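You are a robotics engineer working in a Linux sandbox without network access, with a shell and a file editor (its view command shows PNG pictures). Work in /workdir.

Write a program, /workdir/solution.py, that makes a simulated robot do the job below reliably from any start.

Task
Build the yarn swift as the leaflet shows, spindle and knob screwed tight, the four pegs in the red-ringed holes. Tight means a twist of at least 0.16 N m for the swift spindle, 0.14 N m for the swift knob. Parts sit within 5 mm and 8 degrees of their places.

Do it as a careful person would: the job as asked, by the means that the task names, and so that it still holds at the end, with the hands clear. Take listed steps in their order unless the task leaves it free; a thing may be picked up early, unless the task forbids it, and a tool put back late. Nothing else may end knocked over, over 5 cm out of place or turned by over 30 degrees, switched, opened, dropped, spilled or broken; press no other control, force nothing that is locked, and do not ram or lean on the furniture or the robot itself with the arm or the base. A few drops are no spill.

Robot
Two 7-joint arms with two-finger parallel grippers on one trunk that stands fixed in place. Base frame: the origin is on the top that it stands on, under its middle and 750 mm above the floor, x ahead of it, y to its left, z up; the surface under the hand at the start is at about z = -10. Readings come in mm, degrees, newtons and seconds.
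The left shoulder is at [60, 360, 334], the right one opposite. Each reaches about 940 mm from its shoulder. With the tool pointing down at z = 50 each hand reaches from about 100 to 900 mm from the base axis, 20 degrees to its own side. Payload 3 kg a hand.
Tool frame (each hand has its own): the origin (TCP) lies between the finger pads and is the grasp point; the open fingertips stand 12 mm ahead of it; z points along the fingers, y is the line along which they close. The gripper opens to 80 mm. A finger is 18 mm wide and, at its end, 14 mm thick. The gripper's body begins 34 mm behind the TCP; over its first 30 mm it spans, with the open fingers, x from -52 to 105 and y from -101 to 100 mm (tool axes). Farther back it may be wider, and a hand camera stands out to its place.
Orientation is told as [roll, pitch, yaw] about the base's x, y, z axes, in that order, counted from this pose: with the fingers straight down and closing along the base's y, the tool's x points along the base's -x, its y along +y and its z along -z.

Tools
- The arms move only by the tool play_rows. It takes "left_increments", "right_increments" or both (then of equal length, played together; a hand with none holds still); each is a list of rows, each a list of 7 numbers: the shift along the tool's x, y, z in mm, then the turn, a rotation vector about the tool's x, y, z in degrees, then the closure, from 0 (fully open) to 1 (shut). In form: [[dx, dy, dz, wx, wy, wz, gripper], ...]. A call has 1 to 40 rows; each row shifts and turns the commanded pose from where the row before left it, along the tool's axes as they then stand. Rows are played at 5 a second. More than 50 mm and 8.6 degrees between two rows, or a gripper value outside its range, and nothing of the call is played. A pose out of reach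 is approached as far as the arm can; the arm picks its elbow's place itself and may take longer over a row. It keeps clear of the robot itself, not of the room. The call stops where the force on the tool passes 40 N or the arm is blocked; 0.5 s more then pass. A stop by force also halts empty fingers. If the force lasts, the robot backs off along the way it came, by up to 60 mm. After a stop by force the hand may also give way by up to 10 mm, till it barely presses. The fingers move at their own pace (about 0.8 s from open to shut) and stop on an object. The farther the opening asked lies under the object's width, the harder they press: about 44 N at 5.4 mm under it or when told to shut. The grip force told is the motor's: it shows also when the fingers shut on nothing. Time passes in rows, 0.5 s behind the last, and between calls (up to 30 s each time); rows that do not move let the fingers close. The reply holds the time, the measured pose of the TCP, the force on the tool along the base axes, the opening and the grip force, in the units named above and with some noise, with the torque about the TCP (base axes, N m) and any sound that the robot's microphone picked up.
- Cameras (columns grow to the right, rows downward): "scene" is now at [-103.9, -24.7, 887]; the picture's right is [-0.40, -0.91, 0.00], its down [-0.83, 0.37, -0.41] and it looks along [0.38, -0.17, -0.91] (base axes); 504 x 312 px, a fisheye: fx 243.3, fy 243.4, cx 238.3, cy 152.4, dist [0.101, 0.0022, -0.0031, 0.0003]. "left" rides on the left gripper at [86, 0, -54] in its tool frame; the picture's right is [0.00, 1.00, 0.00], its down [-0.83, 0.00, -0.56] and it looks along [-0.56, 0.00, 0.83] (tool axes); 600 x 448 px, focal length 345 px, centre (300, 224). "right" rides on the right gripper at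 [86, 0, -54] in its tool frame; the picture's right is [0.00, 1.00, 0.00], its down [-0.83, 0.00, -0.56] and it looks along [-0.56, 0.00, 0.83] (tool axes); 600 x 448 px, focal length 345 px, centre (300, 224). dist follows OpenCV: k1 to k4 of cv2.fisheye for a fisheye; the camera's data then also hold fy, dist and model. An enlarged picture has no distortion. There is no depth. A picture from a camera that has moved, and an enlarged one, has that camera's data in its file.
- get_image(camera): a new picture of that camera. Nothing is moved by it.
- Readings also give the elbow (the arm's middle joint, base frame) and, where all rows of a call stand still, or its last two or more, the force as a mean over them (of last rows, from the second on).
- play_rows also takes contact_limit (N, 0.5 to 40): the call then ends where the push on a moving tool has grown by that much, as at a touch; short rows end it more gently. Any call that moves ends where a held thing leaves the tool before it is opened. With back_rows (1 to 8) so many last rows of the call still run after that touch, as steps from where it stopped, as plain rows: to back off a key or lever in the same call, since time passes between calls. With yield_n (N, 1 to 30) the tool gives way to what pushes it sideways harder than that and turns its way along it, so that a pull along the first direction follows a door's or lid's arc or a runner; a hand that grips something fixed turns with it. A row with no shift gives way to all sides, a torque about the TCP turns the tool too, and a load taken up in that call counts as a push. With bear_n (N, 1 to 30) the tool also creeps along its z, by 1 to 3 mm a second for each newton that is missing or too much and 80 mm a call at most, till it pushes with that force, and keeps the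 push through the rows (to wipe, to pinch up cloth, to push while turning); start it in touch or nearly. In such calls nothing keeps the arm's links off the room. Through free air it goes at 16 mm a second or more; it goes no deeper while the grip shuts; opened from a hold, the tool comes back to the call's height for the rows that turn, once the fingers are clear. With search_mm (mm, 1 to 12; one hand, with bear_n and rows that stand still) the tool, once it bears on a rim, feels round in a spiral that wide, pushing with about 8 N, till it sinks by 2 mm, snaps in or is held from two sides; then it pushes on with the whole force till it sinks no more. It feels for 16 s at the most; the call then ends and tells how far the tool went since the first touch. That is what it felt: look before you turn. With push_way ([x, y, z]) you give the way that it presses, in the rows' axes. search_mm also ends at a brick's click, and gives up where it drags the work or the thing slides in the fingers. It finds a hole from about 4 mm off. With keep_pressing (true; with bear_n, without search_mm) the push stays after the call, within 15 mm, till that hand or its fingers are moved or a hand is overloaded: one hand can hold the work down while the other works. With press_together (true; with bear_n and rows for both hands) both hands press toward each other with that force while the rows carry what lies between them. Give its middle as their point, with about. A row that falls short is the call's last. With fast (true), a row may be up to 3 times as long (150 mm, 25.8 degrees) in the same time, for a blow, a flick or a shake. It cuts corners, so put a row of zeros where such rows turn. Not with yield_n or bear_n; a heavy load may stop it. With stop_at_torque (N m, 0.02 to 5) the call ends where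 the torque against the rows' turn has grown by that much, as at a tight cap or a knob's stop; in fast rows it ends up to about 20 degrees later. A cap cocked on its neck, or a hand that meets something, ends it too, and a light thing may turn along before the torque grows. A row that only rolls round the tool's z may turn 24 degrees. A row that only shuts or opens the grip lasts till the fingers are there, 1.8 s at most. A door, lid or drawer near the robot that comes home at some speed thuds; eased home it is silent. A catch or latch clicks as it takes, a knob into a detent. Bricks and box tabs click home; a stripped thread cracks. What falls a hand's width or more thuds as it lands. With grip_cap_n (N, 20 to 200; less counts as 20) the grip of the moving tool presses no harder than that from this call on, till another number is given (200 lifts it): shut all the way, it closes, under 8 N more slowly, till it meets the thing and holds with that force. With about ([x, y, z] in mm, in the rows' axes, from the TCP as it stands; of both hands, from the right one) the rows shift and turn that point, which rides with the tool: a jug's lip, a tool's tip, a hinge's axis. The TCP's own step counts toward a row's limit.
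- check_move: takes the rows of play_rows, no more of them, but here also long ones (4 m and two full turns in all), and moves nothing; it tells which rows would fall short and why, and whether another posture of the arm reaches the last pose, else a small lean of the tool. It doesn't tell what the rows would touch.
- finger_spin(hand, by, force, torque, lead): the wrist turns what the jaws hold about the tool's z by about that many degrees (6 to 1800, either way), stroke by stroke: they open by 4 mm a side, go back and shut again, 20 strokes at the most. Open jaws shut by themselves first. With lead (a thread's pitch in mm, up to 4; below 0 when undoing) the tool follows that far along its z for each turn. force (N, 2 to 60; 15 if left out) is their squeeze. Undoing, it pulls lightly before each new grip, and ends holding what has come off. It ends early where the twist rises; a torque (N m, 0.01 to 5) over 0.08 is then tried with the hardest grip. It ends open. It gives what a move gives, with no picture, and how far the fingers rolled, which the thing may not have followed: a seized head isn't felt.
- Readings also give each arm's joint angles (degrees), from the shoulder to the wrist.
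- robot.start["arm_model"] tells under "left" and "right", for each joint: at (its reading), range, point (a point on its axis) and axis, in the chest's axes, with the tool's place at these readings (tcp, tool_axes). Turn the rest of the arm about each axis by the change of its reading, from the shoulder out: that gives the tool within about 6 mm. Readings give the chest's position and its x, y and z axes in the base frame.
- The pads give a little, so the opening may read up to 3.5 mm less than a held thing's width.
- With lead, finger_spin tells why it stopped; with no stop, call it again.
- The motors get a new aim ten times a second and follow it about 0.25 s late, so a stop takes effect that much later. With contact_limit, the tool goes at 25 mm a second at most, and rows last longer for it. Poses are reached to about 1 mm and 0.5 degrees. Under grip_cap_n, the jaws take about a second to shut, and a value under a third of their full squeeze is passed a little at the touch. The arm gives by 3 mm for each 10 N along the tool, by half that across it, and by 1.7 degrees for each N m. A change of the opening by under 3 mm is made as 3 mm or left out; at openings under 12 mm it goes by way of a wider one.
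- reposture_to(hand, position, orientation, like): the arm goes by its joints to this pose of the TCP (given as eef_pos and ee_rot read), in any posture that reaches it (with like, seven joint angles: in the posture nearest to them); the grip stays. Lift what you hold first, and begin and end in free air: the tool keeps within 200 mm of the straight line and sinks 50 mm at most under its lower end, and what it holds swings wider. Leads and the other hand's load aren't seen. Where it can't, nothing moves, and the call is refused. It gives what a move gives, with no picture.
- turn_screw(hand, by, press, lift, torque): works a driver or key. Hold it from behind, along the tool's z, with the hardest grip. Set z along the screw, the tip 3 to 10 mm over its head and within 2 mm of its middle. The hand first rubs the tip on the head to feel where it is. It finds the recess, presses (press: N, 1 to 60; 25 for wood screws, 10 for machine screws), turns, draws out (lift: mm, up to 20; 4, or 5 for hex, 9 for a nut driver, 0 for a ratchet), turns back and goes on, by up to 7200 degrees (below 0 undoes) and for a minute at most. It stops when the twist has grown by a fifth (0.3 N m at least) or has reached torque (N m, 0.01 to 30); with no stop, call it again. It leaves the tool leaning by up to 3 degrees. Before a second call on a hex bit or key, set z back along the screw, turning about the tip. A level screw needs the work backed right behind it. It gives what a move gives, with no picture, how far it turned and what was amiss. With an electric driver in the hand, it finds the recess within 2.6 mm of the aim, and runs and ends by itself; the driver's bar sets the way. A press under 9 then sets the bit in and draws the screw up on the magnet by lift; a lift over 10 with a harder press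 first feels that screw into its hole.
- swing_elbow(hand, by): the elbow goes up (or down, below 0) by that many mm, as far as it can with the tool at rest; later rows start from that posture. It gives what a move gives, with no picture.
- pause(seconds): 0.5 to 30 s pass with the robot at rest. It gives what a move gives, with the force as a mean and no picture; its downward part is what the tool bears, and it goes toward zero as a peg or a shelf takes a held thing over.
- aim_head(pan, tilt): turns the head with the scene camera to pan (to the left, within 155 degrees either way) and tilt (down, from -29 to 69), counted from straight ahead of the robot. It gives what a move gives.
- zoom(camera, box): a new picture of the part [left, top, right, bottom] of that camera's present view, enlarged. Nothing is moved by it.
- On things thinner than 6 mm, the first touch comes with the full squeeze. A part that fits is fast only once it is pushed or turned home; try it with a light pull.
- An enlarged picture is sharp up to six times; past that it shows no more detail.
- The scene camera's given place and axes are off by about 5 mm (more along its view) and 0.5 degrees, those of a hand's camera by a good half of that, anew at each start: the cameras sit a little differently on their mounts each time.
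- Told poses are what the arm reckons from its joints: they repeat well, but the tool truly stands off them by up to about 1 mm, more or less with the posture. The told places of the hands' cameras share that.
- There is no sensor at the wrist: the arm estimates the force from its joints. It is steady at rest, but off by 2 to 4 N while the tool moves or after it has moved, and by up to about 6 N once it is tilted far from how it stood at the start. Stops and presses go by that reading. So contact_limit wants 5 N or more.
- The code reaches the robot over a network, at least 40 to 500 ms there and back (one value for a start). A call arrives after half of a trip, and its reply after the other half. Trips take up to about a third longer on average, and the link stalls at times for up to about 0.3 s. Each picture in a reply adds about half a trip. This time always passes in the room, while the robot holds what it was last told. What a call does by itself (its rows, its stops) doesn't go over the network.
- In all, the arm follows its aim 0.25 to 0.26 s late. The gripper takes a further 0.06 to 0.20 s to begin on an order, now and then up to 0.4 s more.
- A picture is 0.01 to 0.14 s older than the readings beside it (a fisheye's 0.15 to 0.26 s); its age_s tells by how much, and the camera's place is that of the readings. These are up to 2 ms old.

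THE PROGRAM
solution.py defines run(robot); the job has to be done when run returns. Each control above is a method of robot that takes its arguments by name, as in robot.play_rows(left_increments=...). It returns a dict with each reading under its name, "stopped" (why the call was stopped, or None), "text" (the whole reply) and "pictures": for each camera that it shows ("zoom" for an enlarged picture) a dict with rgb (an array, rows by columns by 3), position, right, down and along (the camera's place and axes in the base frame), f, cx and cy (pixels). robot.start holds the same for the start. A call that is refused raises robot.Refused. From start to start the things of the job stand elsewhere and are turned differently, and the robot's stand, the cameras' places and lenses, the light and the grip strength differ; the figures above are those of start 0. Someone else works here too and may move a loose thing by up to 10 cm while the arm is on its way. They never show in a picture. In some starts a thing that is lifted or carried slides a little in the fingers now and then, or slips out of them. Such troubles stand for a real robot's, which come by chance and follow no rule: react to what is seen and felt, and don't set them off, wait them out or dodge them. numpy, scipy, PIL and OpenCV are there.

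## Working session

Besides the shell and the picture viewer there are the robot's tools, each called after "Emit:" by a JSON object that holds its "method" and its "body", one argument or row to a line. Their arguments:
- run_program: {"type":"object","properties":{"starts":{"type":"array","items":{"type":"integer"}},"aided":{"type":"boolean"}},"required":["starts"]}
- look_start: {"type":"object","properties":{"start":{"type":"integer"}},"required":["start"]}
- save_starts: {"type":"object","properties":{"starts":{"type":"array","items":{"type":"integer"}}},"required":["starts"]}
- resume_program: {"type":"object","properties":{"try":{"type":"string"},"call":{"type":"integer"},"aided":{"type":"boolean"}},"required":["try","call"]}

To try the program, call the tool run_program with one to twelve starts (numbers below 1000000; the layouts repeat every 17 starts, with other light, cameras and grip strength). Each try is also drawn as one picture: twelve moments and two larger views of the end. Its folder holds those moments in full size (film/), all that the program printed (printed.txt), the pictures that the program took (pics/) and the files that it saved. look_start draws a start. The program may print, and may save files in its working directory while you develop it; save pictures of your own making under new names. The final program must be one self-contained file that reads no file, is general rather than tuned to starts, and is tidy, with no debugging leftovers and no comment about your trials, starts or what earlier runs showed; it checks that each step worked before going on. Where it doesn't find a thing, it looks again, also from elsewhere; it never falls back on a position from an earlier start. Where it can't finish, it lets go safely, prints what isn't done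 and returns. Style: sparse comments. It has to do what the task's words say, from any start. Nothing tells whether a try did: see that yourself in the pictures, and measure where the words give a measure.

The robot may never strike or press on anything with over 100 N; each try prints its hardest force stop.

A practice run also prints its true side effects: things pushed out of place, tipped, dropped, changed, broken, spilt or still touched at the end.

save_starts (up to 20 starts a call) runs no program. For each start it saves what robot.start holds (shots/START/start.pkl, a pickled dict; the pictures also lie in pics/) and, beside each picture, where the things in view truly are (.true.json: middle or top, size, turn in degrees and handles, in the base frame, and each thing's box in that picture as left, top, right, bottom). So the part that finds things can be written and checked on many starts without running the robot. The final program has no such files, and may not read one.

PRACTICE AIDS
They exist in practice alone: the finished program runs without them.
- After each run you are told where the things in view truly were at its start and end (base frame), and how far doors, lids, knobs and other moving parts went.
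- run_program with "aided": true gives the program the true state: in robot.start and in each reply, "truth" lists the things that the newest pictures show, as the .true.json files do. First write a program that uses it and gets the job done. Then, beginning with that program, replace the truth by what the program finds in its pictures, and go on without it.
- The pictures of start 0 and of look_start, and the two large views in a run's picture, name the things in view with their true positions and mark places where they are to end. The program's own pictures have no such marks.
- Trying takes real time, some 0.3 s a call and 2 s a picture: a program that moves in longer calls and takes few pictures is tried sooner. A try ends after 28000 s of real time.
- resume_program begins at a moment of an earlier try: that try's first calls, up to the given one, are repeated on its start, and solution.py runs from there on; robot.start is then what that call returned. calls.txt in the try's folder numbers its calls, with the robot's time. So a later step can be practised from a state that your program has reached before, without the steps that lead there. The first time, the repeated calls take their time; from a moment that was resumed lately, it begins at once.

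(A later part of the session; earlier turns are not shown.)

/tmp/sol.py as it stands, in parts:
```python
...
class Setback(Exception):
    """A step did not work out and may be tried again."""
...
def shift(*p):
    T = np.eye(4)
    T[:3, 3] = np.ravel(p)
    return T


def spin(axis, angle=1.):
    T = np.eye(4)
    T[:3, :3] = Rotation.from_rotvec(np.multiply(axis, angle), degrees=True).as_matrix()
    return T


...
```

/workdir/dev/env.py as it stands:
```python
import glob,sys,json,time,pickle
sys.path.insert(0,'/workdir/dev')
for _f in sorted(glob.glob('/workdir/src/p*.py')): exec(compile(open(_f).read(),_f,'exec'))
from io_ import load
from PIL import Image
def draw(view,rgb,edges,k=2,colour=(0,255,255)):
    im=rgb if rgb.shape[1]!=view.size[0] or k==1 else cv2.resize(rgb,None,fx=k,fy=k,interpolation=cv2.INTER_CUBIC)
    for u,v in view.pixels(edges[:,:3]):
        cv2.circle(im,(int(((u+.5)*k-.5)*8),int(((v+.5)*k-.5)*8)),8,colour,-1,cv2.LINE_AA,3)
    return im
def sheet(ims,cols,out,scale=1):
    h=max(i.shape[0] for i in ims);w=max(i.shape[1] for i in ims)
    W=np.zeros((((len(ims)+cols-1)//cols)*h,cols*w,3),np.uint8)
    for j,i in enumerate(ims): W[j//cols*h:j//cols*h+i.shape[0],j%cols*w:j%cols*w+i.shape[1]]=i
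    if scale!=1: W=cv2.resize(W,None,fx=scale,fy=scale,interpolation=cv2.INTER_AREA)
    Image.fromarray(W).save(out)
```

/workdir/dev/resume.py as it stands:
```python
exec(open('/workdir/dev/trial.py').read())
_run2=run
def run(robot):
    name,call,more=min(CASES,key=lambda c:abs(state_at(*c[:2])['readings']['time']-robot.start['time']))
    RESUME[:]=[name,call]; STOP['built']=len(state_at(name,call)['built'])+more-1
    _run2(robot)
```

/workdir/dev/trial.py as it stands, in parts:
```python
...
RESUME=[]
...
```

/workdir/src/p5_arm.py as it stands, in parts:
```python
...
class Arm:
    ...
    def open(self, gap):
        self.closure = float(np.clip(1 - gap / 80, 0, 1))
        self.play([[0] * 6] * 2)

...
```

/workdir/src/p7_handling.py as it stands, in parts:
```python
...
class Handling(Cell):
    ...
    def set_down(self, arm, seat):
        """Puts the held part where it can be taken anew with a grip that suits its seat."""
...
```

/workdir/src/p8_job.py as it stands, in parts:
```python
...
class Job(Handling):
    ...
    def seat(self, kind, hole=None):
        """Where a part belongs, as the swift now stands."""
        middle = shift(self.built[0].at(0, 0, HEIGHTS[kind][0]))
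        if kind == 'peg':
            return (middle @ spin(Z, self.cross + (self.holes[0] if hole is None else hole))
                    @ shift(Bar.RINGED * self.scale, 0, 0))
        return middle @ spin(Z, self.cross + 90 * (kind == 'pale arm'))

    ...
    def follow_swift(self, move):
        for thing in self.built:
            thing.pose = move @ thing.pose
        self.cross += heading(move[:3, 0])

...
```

```bash
cd /workdir; cat dev/after.py; for s in 316 312 269; do grep ADDED runs/107_start$s/log.txt | tr '\n' ' '; echo; done; cat > dev/shifted.py <<'E'
"""Practice only: the job is given a wrong idea of where the swift stands."""
exec(open('/workdir/dev/resume.py').read())
_restore=restore
def restore(job,S):
    _restore(job,S); way=spin(Z,job.cross+job.holes[0])[:3,0]
    job.follow_swift(shift({'107_start316':-30*way,'107_start312':np.array([35,40,0]),'107_start269':np.array([-50,60,0])}[RESUME[0]]))
CASES=[('107_start316',513,2),('107_start312',546,1),('107_start269',0,2)]
_insert=Job.insert; ONCE=[]
def _ins(self,thing,option):
    if RESUME[0]=='107_start316' and len(self.built)==9 and len(ONCE)<3: ONCE.append(1); self.set_down(option.arm,self.seat('peg')); raise Setback('practice')
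    _insert(self,thing,option)
Job.insert=_ins
E
```

```text
"""python dev/after.py RUN call : the first saved state from that call on in which no hand has a load or a trail"""
exec(open('/workdir/dev/env.py').read()); exec(open('/workdir/dev/aid.py').read())
for run,c in zip(sys.argv[1::2],map(int,sys.argv[2::2])):
    while any(a['load'] is not None or a['trail'] for a in state_at(run,c-1)['arms']): c+=1
    print(run,c,state_at(run,c)['plain']['lost'])
 237 ADDED spindle t=361  269 ADDED washer t=413  305 ADDED dark arm t=490  342 ADDED pale arm t=553  436 ADDED knob t=718  475 ADDED peg t=784  512 ADDED peg t=854  550 ADDED peg t=916  585 ADDED peg t=976 
 220 ADDED spindle t=388  257 ADDED washer t=456  329 ADDED dark arm t=668  362 ADDED pale arm t=732  467 ADDED knob t=938  506 ADDED peg t=1012  545 ADDED peg t=1087  606 ADDED peg t=1199  642 ADDED peg t=1268 
 240 ADDED spindle t=348  272 ADDED washer t=397  307 ADDED dark arm t=480  343 ADDED pale arm t=538  461 ADDED knob t=716  496 ADDED peg t=775  531 ADDED peg t=833  582 ADDED peg t=915  621 ADDED peg t=976 
```

```bash
cd /workdir; ls; ls dev src; wc -l solution.py src/*; cat dev/build.py; cat dev/shifted.py
```

```text
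dev
pics
runs
shots
solution.py
src
start0
dev:
__pycache__
after.py
aid.py
bench.py
bound.py
build.py
bundle.py
caltest.py
cling.py
close.py
drift.py
drops.py
drops2.py
ed.py
env.py
fall.sh
falltest.py
findtest.py
foot.py
foottest.py
holds.py
io_.py
judge.py
kin.py
knobtest.py
lib.py
lost.py
mont.py
overviews.pkl
plantest.py
probe.py
pz.py
rd.py
rep.sh
resume.py
ringrank.py
ringtest.py
seqtest.py
sh.py
shifted.py
shovetest.py
shovetest2.py
solution_046.py
solution_051.py
solution_052.py
solution_069.py
solution_077.py
solution_081.py
solution_082.py
solution_083.py
solution_092.py
solution_102.py
src_069
src_083
src_092
src_102
src_before_wrap
state228.py
state309.py
state309b.py
stats.sh
swifttest.py
topview.py
trial.py
where.py
wide.py
zl.py

src:
p1_geometry.py
p2_shapes.py
p3_vision.py
p4_kinematics.py
p5_arm.py
p6_cell.py
p7_handling.py
p8_job.py
  2128 solution.py
   112 src/p1_geometry.py
   200 src/p2_shapes.py
   237 src/p3_vision.py
   158 src/p4_kinematics.py
   320 src/p5_arm.py
   296 src/p6_cell.py
   342 src/p7_handling.py
   461 src/p8_job.py
  4254 total
import glob,re,sys
s=''.join(open(f).read().strip('\n')+'\n\n\n' for f in sorted(glob.glob('/workdir/src/p*.py'))).rstrip('\n')+'\n'
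open(sys.argv[1] if sys.argv[1:] else '/workdir/solution.py','w').write(re.sub(r'\n{4,}','\n\n\n',s))
"""Practice only: the job is given a wrong idea of where the swift stands."""
exec(open('/workdir/dev/resume.py').read())
_restore=restore
def restore(job,S):
    _restore(job,S); way=spin(Z,job.cross+job.holes[0])[:3,0]
    job.follow_swift(shift({'107_start316':-30*way,'107_start312':np.array([35,40,0]),'107_start269':np.array([-50,60,0])}[RESUME[0]]))
CASES=[('107_start316',513,2),('107_start312',546,1),('107_start269',0,2)]
_insert=Job.insert; ONCE=[]
def _ins(self,thing,option):
    if RESUME[0]=='107_start316' and len(self.built)==9 and len(ONCE)<3: ONCE.append(1); self.set_down(option.arm,self.seat('peg')); raise Setback('practice')
    _insert(self,thing,option)
Job.insert=_ins
```

```bash
cd /workdir; cat src/p8_job.py
```

```text
# ---------------------------------------------------------------- the job

ORDER = ['spindle', 'washer', 'dark arm', 'pale arm', 'knob'] + ['peg'] * 4
# Over the table: where a part's underside ends up, and where it begins to enter.
HEIGHTS = {'spindle': (56, 70), 'washer': (141.3, 181), 'dark arm': (145.3, 181), 'pale arm': (145.3, 181),
           'knob': (169.3, 181), 'peg': (151.3, 167.3)}
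# The thread's pitch, its length, and the twist that is asked for.
THREADS = {'spindle': (1.5, 10, .16), 'knob': (1.25, 7.7, .14)}
FIRST_TURN, SCREW_GRIP, SEATED, PATIENCE = 240., 30., 2.5, 40


class Job(Handling):
    def __init__(self, robot):
        super().__init__(robot)
        self.cross, self.holes, self.threaded = 0., [0, 90, 180, 270], None

    def loose(self, kind):
        return [thing for thing in self.every(kind) if thing not in self.built]

    def seat(self, kind, hole=None):
        """Where a part belongs, as the swift now stands."""
        middle = shift(self.built[0].at(0, 0, HEIGHTS[kind][0]))
        if kind == 'peg':
            return (middle @ spin(Z, self.cross + (self.holes[0] if hole is None else hole))
                    @ shift(Bar.RINGED * self.scale, 0, 0))
        return middle @ spin(Z, self.cross + 90 * (kind == 'pale arm'))

    def tell_bars_apart(self):
        bars = sorted(self.loose('dark arm') + self.loose('pale arm'), key=lambda bar: bar.paleness)
        if len(bars) == 2 and all(lean(bar.pose) < 10 for bar in bars):
            for bar, kind in zip(bars, ('dark arm', 'pale arm')):
                bar.kind = bar.form = kind

    def choose_cross(self):
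        """Settles the arms' angle that leaves the most room later on; tells whether the knob stays in reach."""
        real, options = self.things, []
        parts = [thing for kind in ORDER[2:5] for thing in self.loose(kind)]
        pegs = sorted(self.loose('peg'), key=lambda peg: -solid_distance(peg.middle, FIXTURES[4:]))
        for self.cross in range(0, 180, 15):
            self.things, cost, knob_free = list(real), 0, True
            for thing, hole in zip(parts + pegs, [0] * len(parts) + self.holes):
                if cost > cheapest(options)[0]:
                    break
                placed = Thing(thing.kind, thing.kind, self.seat(thing.kind, hole), thing.scale)
                effort = min(self.pickup(thing, placed.pose).cost, 60 if thing.kind == 'knob' else 400)
                cost += effort
                knob_free &= thing.kind != 'knob' or effort < 60
                self.things.remove(thing)
                if thing.is_bar:
                    cost += np.maximum(60 - solid_distance(placed.spine[[0, -1]], self.solids(parts + pegs)), 0).sum()
                self.things.append(placed)
            options.append((cost, self.cross, knob_free))
        self.things = real
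        _, self.cross, knob_free = cheapest(options)
        return knob_free

    @property
    def hub(self):
        return shift(self.built[0].at(0, 0, 145))

    def tipped(self, angle, turn=0.):
        """The move by which the cross tips, within its play, toward the next peg's hole, and turns."""
        return nudge(self.hub @ spin(Z, self.cross + self.holes[0]), [0, 0, 0, 0, angle, turn])

    def watch(self, arm, kind):
        """Brings the swift's place and its arms' angle up to date; returns the picture and a part's seat in it."""
        marks = [thing for thing in self.built if thing.kind == 'spindle' or thing.is_bar] or self.built
        seat, (tip, tips) = self.seat(kind), (1, (0, 3, -3)) if kind == 'peg' else (.05, (0,))
        view = arm.look(seat[:3, 3] + 16 * Z, {'spindle': 70, 'pale arm': 55}.get(kind, 40))
        sight = unit(seat[:3, 3] - view.eye)
        depth = 3 if sight[2] < -.5 or kind == 'peg' else .05  # a level view tells the stud's distance poorly
        for turns in ((0,), (0, 3, -3, 6, -6)):
            move, score = fit(view, marks, [depth, 3, .1, tip, tip, 3], 5, self.hub @ spin(Z, heading(sight)),
                              self.seen_solids(marks), [self.tipped(angle, turn) for angle in tips for turn in turns])
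            if score > .6 or kind != 'peg':
                break
        if score < .35:
            self.seek_swift(arm)
            raise Setback('the swift is not where it was')
        seen = move @ seat
        self.follow_swift(shift(*seen[:2, 3], 0) @ spin(Z, heading(move[:3, 0])) @ shift(*-seat[:2, 3], 0))
        return view, seen

    def follow_swift(self, move):
        for thing in self.built:
            thing.pose = move @ thing.pose
        self.cross += heading(move[:3, 0])

    def seek_swift(self, arm):
        """Looks for the swift from higher up and, if need be, from elsewhere."""
        arm.retreat()
        for view in itertools.chain([arm.look()], self.outlooks([self.built[0].spot])):
            if self.find_swift(view):
                return

    def find_swift(self, view):
        """Sees where the foot stands and how far the arms have spun; tells whether the picture showed both."""
        foot, solids = self.built[0], self.seen_solids(self.built)
        found = self.find_foot(view, foot, 130, solids)
        if found:
            self.follow_swift(shift(*(found.spot - foot.spot)[:2], 0))
        bars = [thing for thing in self.built if thing.is_bar]
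        if bars:
            starts = [nudge(self.hub, [0, 0, 0, 0, 0, angle]) for angle in range(-44, 45, 4)]
            move, score = fit(view, bars, [1, 1, 0, 0, 0, 3], 7, self.hub, solids, starts)
            if score < .3:
                return False
            self.follow_swift(move)
        return found is not None

    def turn_cross(self, thing):
        """Spins the cross out of a part's way, with open jaws astride one arm; tells whether that was of use."""
        cross = [part for part in self.built if part.is_bar or part.kind == 'peg']
        solids, above, best = self.solids(self.built), shift(0, 0, 120), (2 * DETOUR, None)

        def astride(hole, roll):
            return self.seat('peg', hole) @ shift(0, 0, 12) @ spin(Z, roll) @ DOWN

        for angle in range(-90, 91, 15) if cross else ():
            turns = np.array([nudge(self.hub, [0, 0, 0, 0, 0, part]) for part in np.linspace(0, angle, 31)])
            if min(solid_distance(carry(turns, part.spine), solids).min() for part in cross) < 30:
                continue
            self.follow_swift(turns[-1])
            effort = self.pickup(thing, self.seat(thing.kind)).cost + .1 * abs(angle)
            self.follow_swift(inv(turns[-1]))
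            for arm, *hold in itertools.product(self.arms, self.holes if len(cross) > 1 else (0, 180), (0, 180)):
                if effort < best[0]:
                    sweep = turns[::10] @ astride(*hold)
                    cost, q = arm.reach([above @ sweep[0], *sweep, above @ sweep[-1]], 48, solids)
                    best = cheapest([best, (effort + cost, arm, q, hold, turns)])
        if not best[1]:
            return False
        _, arm, posture, hold, turns = best
        arm.open(48)
        arm.visit(posture)
        self.find_swift(arm.look())
        arm.go(above @ astride(*hold))
        arm.trail.append(arm.tool[:3, 3])
        arm.go(astride(*hold), 8)
        start = arm.tool
        arm.trace(turns @ start, contact_limit=12)
        self.follow_swift(nudge(self.hub, [0, 0, 0, 0, 0, rotvec(arm.tool @ inv(start))[2]]))
        arm.trail = []
        arm.rise(above[2, 3])
        self.find_swift(arm.look())
        return True

    def measure(self, view, seat, thing, heights=(0, 4, 8, 12)):
        """How far a part stands proud of its seat; infinite if it is not seen there."""
        tip, turn = 3 if thing.kind == 'peg' else 1 if thing.is_bar else .3, 2 * thing.is_bar
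        guess = Thing(thing.kind, thing.kind, seat, self.scale)
        move, thing.score = fit(view, [guess], [.4, .4, 3, tip, tip, turn], 3, shift(guess.at(0, 0, 12)),
                                self.seen_solids([thing]), [shift(0, 0, height) for height in heights])
        if thing.score < .3:
            return np.inf
        thing.pose = move @ seat
        return thing.spot[2] - seat[2, 3]

    def bring(self, thing):
        """Gets a part into a hand that can fit it; returns the way to its seat."""
        passed = False
        for _ in range(5):
            seat = self.seat(thing.kind)
            arm = self.holder(thing)
            option = self.delivery(arm, arm.grip._replace(pose=inv(arm.hold)), thing, seat)
            if option.cost < DETOUR:
                return option
            worthwhile = (self.delivery(arm.other, grips(thing)[0], thing, seat).cost < DETOUR
                          or lean(arm.hold @ DOWN) > 55)
            passed = worthwhile and not passed and self.hand_over(arm)
            if not passed:
                self.set_down(arm, seat)
        raise Setback(f'the {thing.kind} cannot be brought to its place')

    def holder(self, thing):
        """Has a part taken, unless it is held already, and looked at; returns that arm."""
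        arm = next((arm for arm in self.arms if arm.load is thing), None) or self.fetch(thing)
        self.inspect(arm)
        return arm

    def fetch(self, thing):
        thing.misses += 1
        if thing.misses == 3:
            self.review(self.neighbours(thing))
        if thing.misses > 5:
            self.forget(thing)
            self.mirages.append(thing)
            raise Setback(f'the {thing.kind} cannot be taken')
        option = self.pickup(thing, self.seat(thing.kind))
        if option.cost > 2 * DETOUR and self.turn_cross(thing) or not option.arm:
            if not thing.is_bar and abs(thing.pose[2, 2]) > .9:
                thing.pose = thing.pose @ spin(Z, 10)
            if thing.misses > 3 and thing.form not in STANDS:
                self.shove(thing, self.seat(thing.kind))
            raise Setback(f'the {thing.kind} cannot be reached')
        self.take(thing, option)
        thing.misses = 0
        return option.arm

    def carrying(self, arm, offset):
        """The tool's pose that puts the held part at an offset from its seat."""
        seat = self.seat(arm.load.kind)
        return shift(offset) @ seat @ facing(arm.load, seat, arm.tool @ arm.hold) @ inv(arm.hold)

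    def insert(self, thing, option):
        """Lines the held part up by sight and lowers it till it sits, or till its thread is about to take."""
        arm, kind = option.arm, thing.kind
        arm.visit(option.posture)
        for last, offset in enumerate(option.path):
            arm.go(self.carrying(arm, offset + option.aside))
            arm.trail.append(self.carrying(arm, offset)[:3, 3])
            self.confirm_hold(arm)
            if last or arm.faces(option.pose[:3, 3]):
                view, seat = self.watch(arm, kind)
        if kind == 'peg':
            holes = carry(seat, np.array([(x - Bar.RINGED, 0, 16) for x in Bar.HOLES]) * self.scale)
            if Bar.HOLES[np.argmax([redness(view, hole, self.scale) for hole in holes])] != Bar.RINGED:
                self.seek_swift(arm)
                raise Setback('the hole under the peg has no red ring')
        gap = np.diff(HEIGHTS[kind])[0] * self.scale
        if kind in SCREWED:
            arm.go(self.carrying(arm, (gap + 20) * Z))
            arm.turn_about(self.seat(kind)[:3, 3], -max(self.first_turn(arm) - arm.roll_left, 0))
        rest, beyond = (THREADS[kind][1] * self.scale, 2.5) if kind in SCREWED else (1., 1.)
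        for aside in np.vstack([0 * Z, 0 * Z, circle(1.3, 0, 1)[::2, :3], circle(2.6, 0, 2)[:, :3]]):
            above = self.carrying(arm, aside + (gap + 6) * Z)
            arm.go(above, exact=True)
            short = arm.lower(self.carrying(arm, aside + (rest - beyond) * Z), 7)
            # A part that seems to stay short has gone in all the same if it withstands a light pull.
            entered = short < beyond + 2 or arm.move(above, 2, contact_limit=10)
            if entered and arm.gripping:
                return
            self.confirm_hold(arm)
        arm.barred.append(arm.tool)
        raise Setback(f'the {kind} did not go in')

    @staticmethod
    def first_turn(arm):
        return FIRST_TURN if lean(arm.hold @ DOWN) < 4 else 0

    def press_home(self, arm, thing):
        """Lets go of an inserted part and sees that it is seated; pushes it harder if not."""
        for force, allowed in ((15, 2), (20, SEATED), (25, 4 if thing.kind == 'peg' else 3)):
            if thing.kind == 'peg':
                arm.move(self.tipped(4) @ self.carrying(arm, -(5 + .3 * force) * Z), 1.5, contact_limit=force)
                arm.move(self.carrying(arm, -Z), 2, contact_limit=12)
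            elif force > 15:
                arm.lower(self.carrying(arm, -2 * Z), force / 2)
            held = thing.pose
            if self.let_go(arm, thing) < allowed:
                return
            self.close_on(arm, thing, arm.grip)
            arm.hold = inv(arm.tool) @ shift(0, 0, thing.spot[2] - held[2, 3]) @ held
        raise Setback(f'the {thing.kind} did not go home')

    def let_go(self, arm, thing):
        """Frees an inserted part from the jaws; tells how far it stands proud."""
        self.release(arm)
        for angle in (26, 30, 34, None):
            if thing.kind != 'peg' or not self.clings(arm, thing):
                break
            if not angle:
                self.close_on(arm, thing, arm.grip)
                raise Setback('the peg clings to a finger')
            self.rock(arm, thing, angle)
        try:
            view, seat = self.watch(arm, thing.kind)
        finally:
            thing.pose = self.seat(thing.kind)
        return self.measure(view, seat, thing)

    @staticmethod
    def clings(arm, peg):
        """Whether a peg has gone along with one of the opened fingers."""
        tool, play = arm.tool, (arm.gap - arm.grip.width) / 2
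        move, score = fit(arm.look(tool[:3, 3], 28), [peg], [1, 3, 2, 3, 1, .1], 3, tool,
                          starts=[shift(aside * tool[:3, 1]) for aside in np.linspace(-play, play, 7)])
        return score > .3 and abs((inv(tool) @ move @ tool)[1, 3]) > play - 2.5

    def rock(self, arm, peg, angle):
        """Pries a seated peg off the pads. Rocking about the line to the hub twists it and does not push the foot."""
        start, line, solids = arm.tool, self.seat('peg')[:3, 0], self.solids([peg])
        arm.open(arm.grip.width + 5)
        for way in (angle, -angle):
            sweep = [nudge(shift(start[:3, 3]), [0, 0, 0, *(part * line)]) @ start for part in np.linspace(0, way, 12)]
            balls = place_balls(np.array(sweep), HAND_BALLS)
            free = np.cumprod((solid_distance(balls[..., :3], solids) - balls[..., 3]).min(1) > 8).sum()
            if free:
                arm.trace(sweep[:free] + [sweep[free - 1]] * 8, contact_limit=15)
                arm.move(start)
        arm.open(arm.grip.opening)

    def start_thread(self, arm, thing):
        turn = self.first_turn(arm)
        arm.turn_about(self.seat(thing.kind)[:3, 3], turn, THREADS[thing.kind][0] * turn / 360)
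        self.release(arm)
        self.threaded = thing

    def screw(self, thing):
        """Turns a part down its thread, until the fingers slip on it with more than the twist asked for."""
        kind, s, seat = thing.kind, self.scale, self.seat(thing.kind)
        pitch, length, wanted = THREADS[kind]
        height, width = (125 * s - 33, 36 * s) if kind == 'spindle' else (26 * s, 32 * s)
        arm, proud = self.hover(thing, seat), thing.spot[2] - seat[2, 3]
        for _ in range(16):
            arm.open(width + 20)
            arm.wind(STROKE[arm.side][0])
            proud = self.measure(arm.look(thing.spine, 32), seat, thing, (proud - 3, proud, proud + 3))
            if proud > length * s + 4:
                self.threaded = None
                raise Setback(f'the {kind} has come off its thread')
            arm.go(frame(seat[:3, 3] + (proud + height + 3) * Z, -Z, arm.tool[:3, 0]), 8, exact=True)
            arm.move(shift(0, 0, -3) @ arm.tool, 1.5, contact_limit=6)
            arm.shut(SCREW_GRIP)
            stroke = arm.roll_left - (160 if proud < .4 else 0)
            stiff = arm.roll(stroke, np.clip(proud, 0, pitch * stroke / 360), stop_at_torque=.45)
            twist = self.twist(arm, wanted + .04) if stiff or proud < 1.2 else 0
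            if twist > wanted:
                if proud < SEATED:
                    print(f'The {kind} is tight: it withstands {twist:.2f} N m.')
                    self.threaded = None
                    return
                arm.shut(SCREW_GRIP)
                arm.wind(STROKE[arm.side][0])
        raise Setback(f'the {kind} did not get tight')

    def hover(self, thing, seat):
        """An empty hand that points straight down on a part on its thread."""
        for arm in self.arms:
            if arm.trail and lean(arm.tool @ DOWN) < 4:
                return arm
        option = cheapest(self.delivery(arm, grips(thing)[0], thing, seat) for arm in self.arms)
        if not option.arm:
            raise Setback(f'the {thing.kind} cannot be reached')
        option.arm.visit(option.posture)
        option.arm.open(60)
        for offset in option.path:
            option.arm.go(shift(offset + 10 * Z) @ option.pose @ option.grip.pose)
            option.arm.trail.append(option.arm.tool[:3, 3])
        return option.arm

    def twist(self, arm, wanted):
        """The twist that the gripped part withstands, read as the drop in torque when the jaws let go."""
        drops, opening = [0], arm.gap + 20
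        while max(drops) < wanted and len(drops) <= (3 if max(drops) < .07 else 12):
            if arm.roll_left < 30:
                arm.open(opening)
                arm.wind(STROKE[arm.side][0])
            arm.shut(SCREW_GRIP)
            arm.roll(20, stop_at_torque=.5)
            for _ in range(3):
                arm.roll(.12)
            loaded = arm.reading('torque')[2]
            arm.open(opening)
            drops.append(loaded - arm.reading('torque')[2])
        return max(drops)

    def add(self, kind):
        if not self.loose(kind):
            self.review(self.things)
            self.mirages = []
            raise Setback(f'the {kind} was not found')
        if kind == 'dark arm' and not any(arm.load for arm in self.arms):
            self.tell_bars_apart()
            if not self.choose_cross():
                self.set_down(self.holder(self.loose('knob')[0]), self.seat('knob'))
                self.choose_cross()
        for arm in self.arms:
            if arm.load and (arm.load.kind != kind or self.setbacks % 4 == 3):
                self.set_down(arm, self.seat(arm.load.kind))
        thing = self.threaded or next((arm.load for arm in self.arms if arm.load), None) or min(
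            self.loose(kind), key=lambda thing: self.pickup(thing, self.seat(kind)).cost + 30 * thing.misses)
        if not self.threaded:
            option = self.bring(thing)
            self.insert(thing, option)
            (self.start_thread if kind in SCREWED else self.press_home)(option.arm, thing)
        if self.threaded:
            self.screw(thing)
        self.count_as_fitted(thing)

    def count_as_fitted(self, thing):
        thing.pose = self.seat(thing.kind)
        self.built.append(thing)
        if thing.kind == 'peg':
            self.holes.pop(0)

    def fell_home(self, kind):
        """Looks on its seat for a part that was lost above it; tells whether it is fully seated there."""
        thing = Thing(kind, kind, self.seat(kind), self.scale)
        arm = kind in self.lost and norm((self.lost[kind] - thing.middle)[:2]) < 60 and self.peer(thing.middle, 240)
        proud = self.measure(arm.look(thing.spine, 40), thing.pose, thing, range(0, 17, 4)) if arm else np.inf
        if thing.score < SURE:
            return False
        del self.lost[kind]
        self.things.append(thing)
        if kind in SCREWED:
            self.threaded = thing
        elif proud < SEATED:
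            self.count_as_fitted(thing)
        return thing in self.built

    def recover(self):
        """Lets go of what is no longer held and backs out."""
        for arm in self.arms:
            if arm.load:
                arm.play([[0] * 6] * 4)
                if not arm.gripping:
                    print(f'The {arm.load.kind} has left the {arm.name} hand.')
                    self.forget(arm.load)
                    arm.load = None
            if not arm.load and arm.closure == 1:
                arm.open(arm.gap + 20)
            arm.retreat()

    def build(self):
        for arm in self.arms:
            arm.rise(max(340 - arm.tool[2, 3], 0))
        while len(self.built) <= len(ORDER):
            try:
                if not self.built:
                    self.orient()
                kind = ORDER[len(self.built) - 1]
                if not self.fell_home(kind):
                    self.survey(ORDER)
                    self.add(kind)
                self.setbacks = 0
            except Setback as reason:
                self.setbacks += 1
                if self.setbacks > PATIENCE:
                    raise
                if self.setbacks == PATIENCE // 4:  # an empty block may have been moved as well
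                    self.stands = []
                print(f'Trying again: {reason}.')
            finally:
                self.recover()

    def withdraw(self):
        """Puts down what is still held and takes the hands out of the way."""
        for arm in self.arms:
            with suppress(Setback):
                if arm.load:
                    self.set_down(arm, self.seat(arm.load.kind))
            if arm.load:
                arm.trail.append(arm.tool[:3, 3])
                arm.lower(shift(0, 0, self.table - arm.tool[2, 3]) @ arm.tool, 6)
                self.release(arm)
                arm.retreat()
        with suppress(Setback):
            self.park()


def run(robot):
    job = Job(robot)
    try:
        job.build()
        print('The swift is built.')
    except (Setback, robot.Refused) as reason:
        print(f'Stopped: {reason}. Not fitted: {", ".join(ORDER[max(len(job.built) - 1, 0):])}.')
    job.withdraw()
```

```bash
cd /workdir; cat src/p7_handling.py
```

```text
# ---------------------------------------------------------------- taking and carrying

# Where the jaws may take a part: offset along x, height, width between the pads, the hand's roll round x, its tilts.
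GRIPS = {
    'spindle': [(0, 101, 12, 0, (0,)), (0, 42, 36, 0, (-90, -75, -105, -120)), (0, 30, 36, 0, (105, 120)),
                (0, 52, 36, 0, (-90, -75, -60, 90, 75, 60)),
                *((0, height, width, 0, (-90, 90, 120, -60)) for height, width in ((80, 36), (101, 12), (7, 32)))],
    'washer': [(0, 9, 56, 0, (0, 12, -12))],
    'knob': [(0, 26, 32, 0, (0, 15, -15, 30)), (0, 23, 32, 0, (-47, -60, -90, 90, 120, 135, 165, -135)),
             (0, 18, 36, 90, (0,)), (0, 18, 36, -90, (0,)),
             *((0, 16, 40, roll, (-90, -60, -45)) for roll in (45, -45, 135, -135))],
    'peg': [(0, 89, 13, 0, (0, 15, -15, 30, -30, -45)),
            *((0, height, 13, 0, (-90, 90, 120, 135, -60)) for height in (48, 38, 65, 88))],
}
GRIPS['dark arm'] = GRIPS['pale arm'] = [
    (36, 15, 30, 0, (0,)), (46, 15, 30, 0, (0, 15, -15, 30)), (-60, 11, 22, 90, (0, -15)),
    (-60, 11, 22, -90, (0, -15)), (46, 7, 30, 180, (0, 15)), (-60, 15, 30, 0, (0,))]
# How far over its seat a held part leaves that seat in the camera's sight.
SIGHT = {'spindle': 55, 'washer': 80, 'dark arm': 60, 'pale arm': 60, 'knob': 32, 'peg': 42}
SCREWED = ('spindle', 'knob')
DETOUR, GRIP_CAP, PUSH_START = 120., 38., 24.
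Option = namedtuple('Option', 'cost arm grip pose path aside posture', defaults=[np.inf] + [None] * 6)


class Grip(namedtuple('Grip', 'pose width opening cost skew')):
    def on(self, pose):
        """The tool's pose for taking a part that lies in the given one."""
        tool = pose @ self.pose
        return nudge(shift(tool[:3, 3]), [0, 0, 0, 0, 0, self.skew]) @ tool if self.skew else tool


def grips(thing, skew=0):
    """The grips on a part. With a skew, the closing jaws have to swing it into line."""
    s = thing.scale
    return [Grip(shift(x * s, 0, height * s) @ spin(X, roll) @ DOWN @ spin(Y, tilt), width * s,
                 min(width * s + (12 if thing.kind == 'peg' and rank else 22) + skew ** 2 / 80, 80),
                 4 * rank + .5 * abs((tilt + 45) % 90 - 45) + abs(skew), skew)
            for rank, (x, height, width, roll, tilts) in enumerate(GRIPS[thing.kind]) for tilt in tilts]


def alike(thing, pose):
    """The poses in which a part looks as it does in this one."""
    return [pose @ spin(Z, angle) for angle in range(0, 360, 180 if thing.is_bar else 30)]


def receiving(thing):
    """The grip with which a hand takes a part over from the other one."""
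    return grips(thing)[-1 if thing.is_bar else 0]


def leaves_room(thing, grip):
    """Whether a part can be taken over from this grip."""
    giver, taker = (place_balls(g.pose, np.vstack([HAND_BALLS, finger_balls(g.opening)]))
                    for g in (grip, receiving(thing)))
    room = ball_distance(place_balls(np.array(alike(thing, np.eye(4))), taker), giver) - taker[:, 3]
    return room.min(1).max() > 12


def facing(thing, pose, model):
    """The turn about its own z that leaves a part's pose as good as it is and makes it face as the model does."""
    angle = heading((inv(pose) @ model)[:3, 0])
    return spin(Z, 180 * round(angle / 180) if thing.is_bar else angle)


def paths(point, low, high):
    """Ways down to a point, as offsets from it, with their costs: straight, slanting in under a shoulder, or short."""
    out = outward(point)
    return [([high * Z, low * Z], 0), ([.6 * high * out + .75 * high * Z, low * Z], 8),
            ([.8 * high * out + (low + 15) * Z, low * Z], 16), ([(low + 25) * Z, low * Z], 24)]


def low_paths(tool):
    """Ways in under something: along the fingers, or level and square to the line in which they close."""
    level = unit(np.cross(tool[:3, 1], Z))
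    return [([-170 * tool[:3, 2], -40 * tool[:3, 2]], 28),
            *(([140 * way + 30 * Z, 35 * way + 10 * Z], 32) for way in (level, -level))]


class Handling(Cell):
    def approach(self, arm, grip, thing, poses, ways, solids, sidesteps=(0 * Z,), ducking=False, slant=54):
        """The best way for an arm to come down on a part in one of the poses, at first off by a sidestep."""
        best, room = Option(), np.minimum(thing.balls()[:, 3], solid_distance(thing.spine, solids) - 6)
        plans = [(extra + grip.cost, path, pose, tool) for pose, tool in zip(poses, map(grip.on, poses))
                 if abs(tool[2, 1]) < .15 and lean(tool @ DOWN) < slant and clears([tool], HAND_BALLS, solids)
                 for path, extra in ways + low_paths(tool) * ducking]
        for (extra, path, pose, tool), aside in itertools.product(sorted(plans, key=lambda plan: plan[0]), sidesteps):
            if extra >= best.cost:
                break
            aside = pose[:3, :3] @ aside
            balls, stops = place_balls(pose, thing.balls()), [path[0] + aside, path[1] + aside, path[1]]
            swept = balls[:, :3] + np.linspace(stops[:2], stops[1:], 6).reshape(-1, 1, 3)
            if (solid_distance(swept, solids) > room).all():
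                cost, q = arm.reach([shift(stop) @ tool for stop in stops] + [tool],
                                    grip.opening, solids, best.cost - extra)
                best = cheapest([best, Option(cost + extra, arm, grip, pose, path, aside, q)])
        return best

    def delivery(self, arm, grip, thing, seat):
        """The best way for an arm that has this grip on a part to bring it to its seat."""
        solids, extra = self.solids([thing] + self.every('spindle')), 0
        if thing.is_bar and grip.pose[0, 3] < 0 or thing.kind == 'peg' and grip.pose[2, 0] > .6:
            return Option()  # the middle hole, or the tip, is out of the camera's sight
        if thing.kind in SCREWED:
            axial = grips(thing)[0]
            extra = min(arm.reach([pose @ axial.pose], axial.opening, solids, rolling=True)[0]
                        for pose in alike(thing, seat)[::4])
            if extra == np.inf:
                return Option()
        ways = paths(seat[:3, 3], SIGHT[thing.kind], 100)
        sidesteps = [75 * Y, -75 * Y] if thing.is_bar else [grip.pose[:3, 2] * [-60, -60, 0]]
        option = self.approach(arm, grip, thing, alike(thing, seat), ways, solids, sidesteps)
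        return option._replace(cost=option.cost + 2 * extra)

    def pickup(self, thing, seat):
        """The best way to take a part, if possible such that the same hand can fit it."""
        best, top, solids = Option(), thing.heights.max(), self.solids([thing])
        relayed = {arm: min(self.delivery(arm.other, grips(thing)[0], thing, seat).cost, DETOUR) for arm in self.arms}
        hard = thing.misses > 2
        skews = {'peg': (0, 30, -30, 55, -55), 'knob': (0,) + (15, -15, 30, -30) * hard}.get(thing.form, (0,))
        for grip, arm in itertools.product([grip for skew in skews for grip in grips(thing, skew)], self.arms):
            if 2 * grip.cost < best.cost and not (grip.skew and best.cost < 2 * DETOUR):
                ways = paths(thing.spot, max(top - (thing.pose @ grip.pose)[2, 3], 6) + 21, 170)
                option = self.approach(arm, grip, thing, alike(thing, thing.pose), ways, solids, ducking=hard)
                if option.cost < best.cost:
                    onward = self.delivery(arm, grip, thing, seat).cost
                    if onward > DETOUR:
                        onward = DETOUR + relayed[arm] + 40 * (not leaves_room(thing, grip))
                    best = cheapest([best, option._replace(cost=option.cost + onward)])
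        return best

    def close_on(self, arm, thing, grip):
        arm.shut(GRIP_CAP)
        if not -4 < arm.gap - grip.width < 2.5:
            arm.open(grip.opening)
            raise Setback(f'the jaws missed the {thing.kind}')
        arm.load, arm.hold, arm.grip, arm.doubt = thing, inv(grip.pose), grip._replace(skew=0), np.eye(4)

    def release(self, arm):
        arm.load = None
        arm.open(arm.grip.opening)

    def over_table(self, tool, room):
        """A pose of the tool, raised if need be so that the fingertips have this room under them."""
        return shift(0, 0, max(self.table + room + abs(tool[2, :3]) @ [9, 0, 12] - tool[2, 3], 0)) @ tool

    def descend(self, thing, option):
        """Brings a hand down to a loose part, with an eye on it; returns the pose that it went to."""
        _, arm, grip, thing.pose, path, _, posture = option

        def goal():
            return self.over_table(grip.on(thing.pose), .7)

        arm.open(grip.opening)
        arm.visit(posture)
        for offset in path:
            arm.go(shift(offset) @ goal())
            if arm.faces(thing.middle) and not self.track(arm, thing):
                arm.barred.append(arm.tool)
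                self.forget(thing)
                raise Setback(f'the {thing.kind} is not seen where it was')
            if not near(thing.pose, option.pose, 10, 8):
                raise Setback(f'the {thing.kind} has moved')
            arm.trail.append(goal()[:3, 3] + offset)
        arm.go(shift(path[-1]) @ goal(), exact=True)
        arm.go(goal(), 8, exact=True)
        return goal()

    def take(self, thing, option):
        arm, grip = option.arm, option.grip
        tool = self.descend(thing, option)
        self.close_on(arm, thing, grip)
        arm.hold = inv(tool) @ grip.on(thing.pose) @ arm.hold
        thing.socket = thing.pose if thing.form == 'peg in block' else None
        self.leave_stand(thing)
        if thing.is_bar:
            self.ease_out(arm, thing)
        arm.retreat()

    def ease_out(self, arm, bar):
        """Has a bar drawn away from the robot's base before it is lifted, since its end can catch there."""
        room = solid_distance(bar.spine, arm.keep_out)
        away = max(25 - room.min(), 0) * outward(bar.spine[room.argmin()])
        if away.any() and solid_distance(bar.spine + away, self.solids()).min() > 22:
            arm.trail = [point + away for point in arm.trail + [arm.tool[:3, 3] + 3 * Z]]

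    def pushing(self, thing, push, solids):
        """The best way to get the jaws down behind a part and to move them on by `push`."""
        line = thing.middle - np.arange(0, 240, 2)[:, None] * unit(push)
        behind, best = line[np.argmax(solid_distance(line, thing.solids()) > PUSH_START)], Option()
        ways = paths(behind, thing.heights.max() - self.table + 25, 170)
        for (path, extra), tilt, turn, arm in itertools.product(ways, (0, 20, -20, 45, -45), (0, 90, -90), self.arms):
            tool = self.over_table(shift(*behind[:2], self.table) @ spin(Z, heading(-push) + turn)
                                   @ DOWN @ spin(Y, tilt), max(behind[2] - self.table - 4, 1))
            extra += .3 * abs(tilt) + .2 * abs(turn)
            if extra < best.cost:
                cost, q = arm.reach([shift(stop) @ tool for stop in (*path, 0 * Z, push)], 0, solids, best.cost - extra)
                grip = Grip(inv(thing.pose) @ tool, 0, 0, 0, 0)
                best = cheapest([best, Option(cost + extra, arm, grip, thing.pose, path, push, q)])
        return best

    def shove(self, thing, seat):
        """Pushes a hemmed-in part over the table with shut jaws, to where it can be taken."""
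        solids, best, span = self.solids([thing]), Option(), (thing.spine[-1] - thing.spine[0])[:2]
        room = min(solid_distance(thing.spine, solids).min() - 2, .6 * thing.balls()[0, 3])
        for length, angle in itertools.product((50, 90, 140, 200, 280), range(0, 360, 90 if norm(span) > 40 else 30)):
            push = spin(Z, heading(span) + angle)[:3, 0] * length
            swept = thing.spine + np.linspace(0, push, 30)[:, None]
            if length < best.cost and solid_distance(swept, solids).min() > room and self.on_table(swept[-1], 80).all():
                option = self.pushing(thing, push, solids)
                if option.cost + length < best.cost:
                    thing.pose = shift(push - 12 * unit(push)) @ option.pose
                    onward = self.pickup(thing, seat).cost / 4
                    thing.pose = option.pose
                    best = cheapest([best, option._replace(cost=option.cost + length + onward)])
        if best.arm:
            tool = self.descend(thing, best)
            best.arm.trail.append(tool[:3, 3])
            best.arm.move(shift(best.aside) @ tool, 3, contact_limit=12)
            thing.pose = best.arm.tool @ inv(tool) @ thing.pose
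            self.forget(thing)

    def inspect(self, arm, viewer=None):
        """Sees how the part now sits between an arm's fingers; tells whether that is about as expected.

        A correction from an unclear picture is used, but the next look does not build on it.
        """
        thing, tool, expected = arm.load, arm.tool, arm.hold
        if not arm.gripping:
            raise Setback(f'the {thing.kind} slipped out')
        thing.pose = tool @ expected @ inv(arm.doubt)
        spread = [2, 2, 2, 1, 2, 1] if viewer else [2, .3, 2, .5, 2, .5]

        def refit(guess, margin, starts=lambda view: [np.eye(4)]):
            view = (viewer or arm).look(guess.spine[:3 if thing.kind == 'peg' and not viewer else None], margin)
            return guess.moved(*fit(view, [guess], spread, 3, tool, starts=starts(view)))

        def slides(view):
            spots, centred = carry(tool, np.mgrid[-15:16:1.5, :1, -15:19:1.5].reshape(3, -1).T), shift(-tool[:3, 3])
            moves = [move @ centred for turns in np.arange(-62, 63, 2).reshape(7, -1)
                     for move in search(view, thing.moved(centred), turns, spots, 1.2, 2, tool[:3, 1])]
            return [np.eye(4)] + [move for move in moves if clears_hand(thing.moved(move))]

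        def clears_hand(guess):
            return solid_distance(carry(tool, [arm.mount[:3, 3], (0, 0, -55), (-34, 0, -66)]),
                                  guess.solids()).min() > 14

        found = refit(thing, 28)
        clear = found.score > CLEAR
        if not clear:
            slid = refit(thing, 70, slides)
            if not near(slid.pose, found.pose, 1.5, 1.5):
                slid = refit(slid, 28)
                if slid.score > found.score + .06 and clears_hand(slid):
                    found, clear = slid, slid.score > min(found.score + .2, CLEAR)
        if found.score < .3:
            raise Setback(f'the {thing.kind} is not seen in the hand')
        arm.doubt = np.eye(4) if clear else inv(thing.pose) @ found.pose
        thing.pose, thing.score, arm.hold = found.pose, found.score, inv(tool) @ found.pose
        return near(inv(arm.hold), inv(expected), 8, 6)

    def confirm_hold(self, arm, viewer=None):
        if not self.inspect(arm, viewer):
            raise Setback(f'the {arm.load.kind} slid in the fingers')

    def hand_over(self, giver):
        """Passes a part to the other hand, which takes it by its top; tells whether there was room for that."""
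        thing, taker, grip = giver.load, giver.other, receiving(giver.load)
        solids, back, best = self.solids(), shift(0, 0, -80), (np.inf, None, None)
        spots = [(380, 0, 330), (330, 0, 420), (420, 80, 420)]
        for tilt, spot, turn in itertools.product((45, 20, 85), spots, range(0, 360, 90)):
            tool = shift(spot) @ spin(X, -tilt * giver.side) @ spin(Z, turn) @ DOWN
            _, toward, up = (tool @ giver.hold)[:3, 2]
            if up < -.2 or toward * taker.side < .2 or best[0] < 15:
                continue
            cost, q = giver.reach([tool @ back, tool], giver.grip.opening, solids)
            if cost < best[0]:
                q = giver.linkage.follow(q[None], tool)[0][0]
                body = giver.body(q)[:-len(thing.balls())]
                for pose in alike(thing, tool @ giver.hold):
                    more, posture = taker.reach([pose @ grip.pose @ back, pose @ grip.pose],
                                                grip.opening, solids, other=body)
                    best = cheapest([best, (cost + more, q, posture)])
        if best[0] == np.inf:
            return False
        giver.visit(best[1])
        taker.open(grip.opening)
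        taker.travel(best[2])
        for distance in (45, 0):
            self.confirm_hold(giver, taker)
            taker.trail.append(taker.tool[:3, 3])
            thing.pose = thing.pose @ facing(thing, thing.pose, taker.tool @ inv(grip.pose))
            taker.go(thing.pose @ grip.pose @ shift(0, 0, -distance), 12, exact=True)
        self.close_on(taker, thing, grip)
        self.release(giver)
        giver.move(giver.tool @ back)
        taker.trail = []
        giver.park()
        return True

    def resting_places(self, thing, solids):
        """The forms and poses in which a part can be left: in its block, or on the table where there is most room."""
        if thing.socket is not None:
            yield 'peg in block', thing.socket
        rests = [Thing(form, form, spin(rotvec(T)), self.scale) for form, T, _, _ in RESTS[thing.kind]
                 if form == thing.kind]
        rests = [shift(0, 0, -rest.heights.min()) @ spin(Z, turn) @ rest.pose for rest in rests
                 for turn in range(0, 360, 45 if thing.is_bar or lean(rest.pose) > 45 else 360)]
        spots = np.mgrid[160:561:40, -480:481:40, :1].reshape(3, -1).T + self.table * Z
        spots = spots[self.on_table(spots, 230 if thing.is_bar else 130)]
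        away = norm(spots - self.built[0].spot, axis=1)
        room = np.minimum(solid_distance(spots + 20 * Z, solids), away - 190)
        for spot, rest in itertools.product(spots[np.argsort(.1 * away - np.minimum(room, 100))], rests):
            if solid_distance(carry(shift(spot) @ rest, thing.balls()[:, :3]), solids).min() > 45:
                yield thing.kind, shift(spot) @ rest

    def set_down(self, arm, seat):
        """Puts the held part where it can be taken anew with a grip that suits its seat."""
        thing, grip, solids, options = arm.load, arm.grip._replace(pose=inv(arm.hold)), self.solids(), []
        for form, pose in self.resting_places(thing, solids):
            ways = paths(pose[:3, 3], 40, 170)[:None if form in STANDS else 1]
            option = self.approach(arm, grip, thing, alike(thing, pose), ways, solids, slant=85)
            if option.arm:
                thing.pose = option.pose
                onward = min(self.pickup(thing, seat).cost, 500)
                options.append((option.cost + onward + 100 * (form not in STANDS), option, form))
            if len(options) == 14:
                break
        _, option, form = cheapest(options)
        if not option:
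            raise Setback(f'no room to set the {thing.kind} down')
        thing.socket = None
        arm.visit(option.posture)
        for offset in option.path:
            arm.go(shift(offset) @ option.pose @ grip.pose, exact=True)
            arm.trail.append(arm.tool[:3, 3])
        if arm.lower(shift(0, 0, -4) @ option.pose @ grip.pose, 6) > 12 and form in STANDS:
            raise Setback('the peg did not go back into its block')
        self.release(arm)
        thing.form, thing.pose = form, option.pose
        arm.retreat()
```

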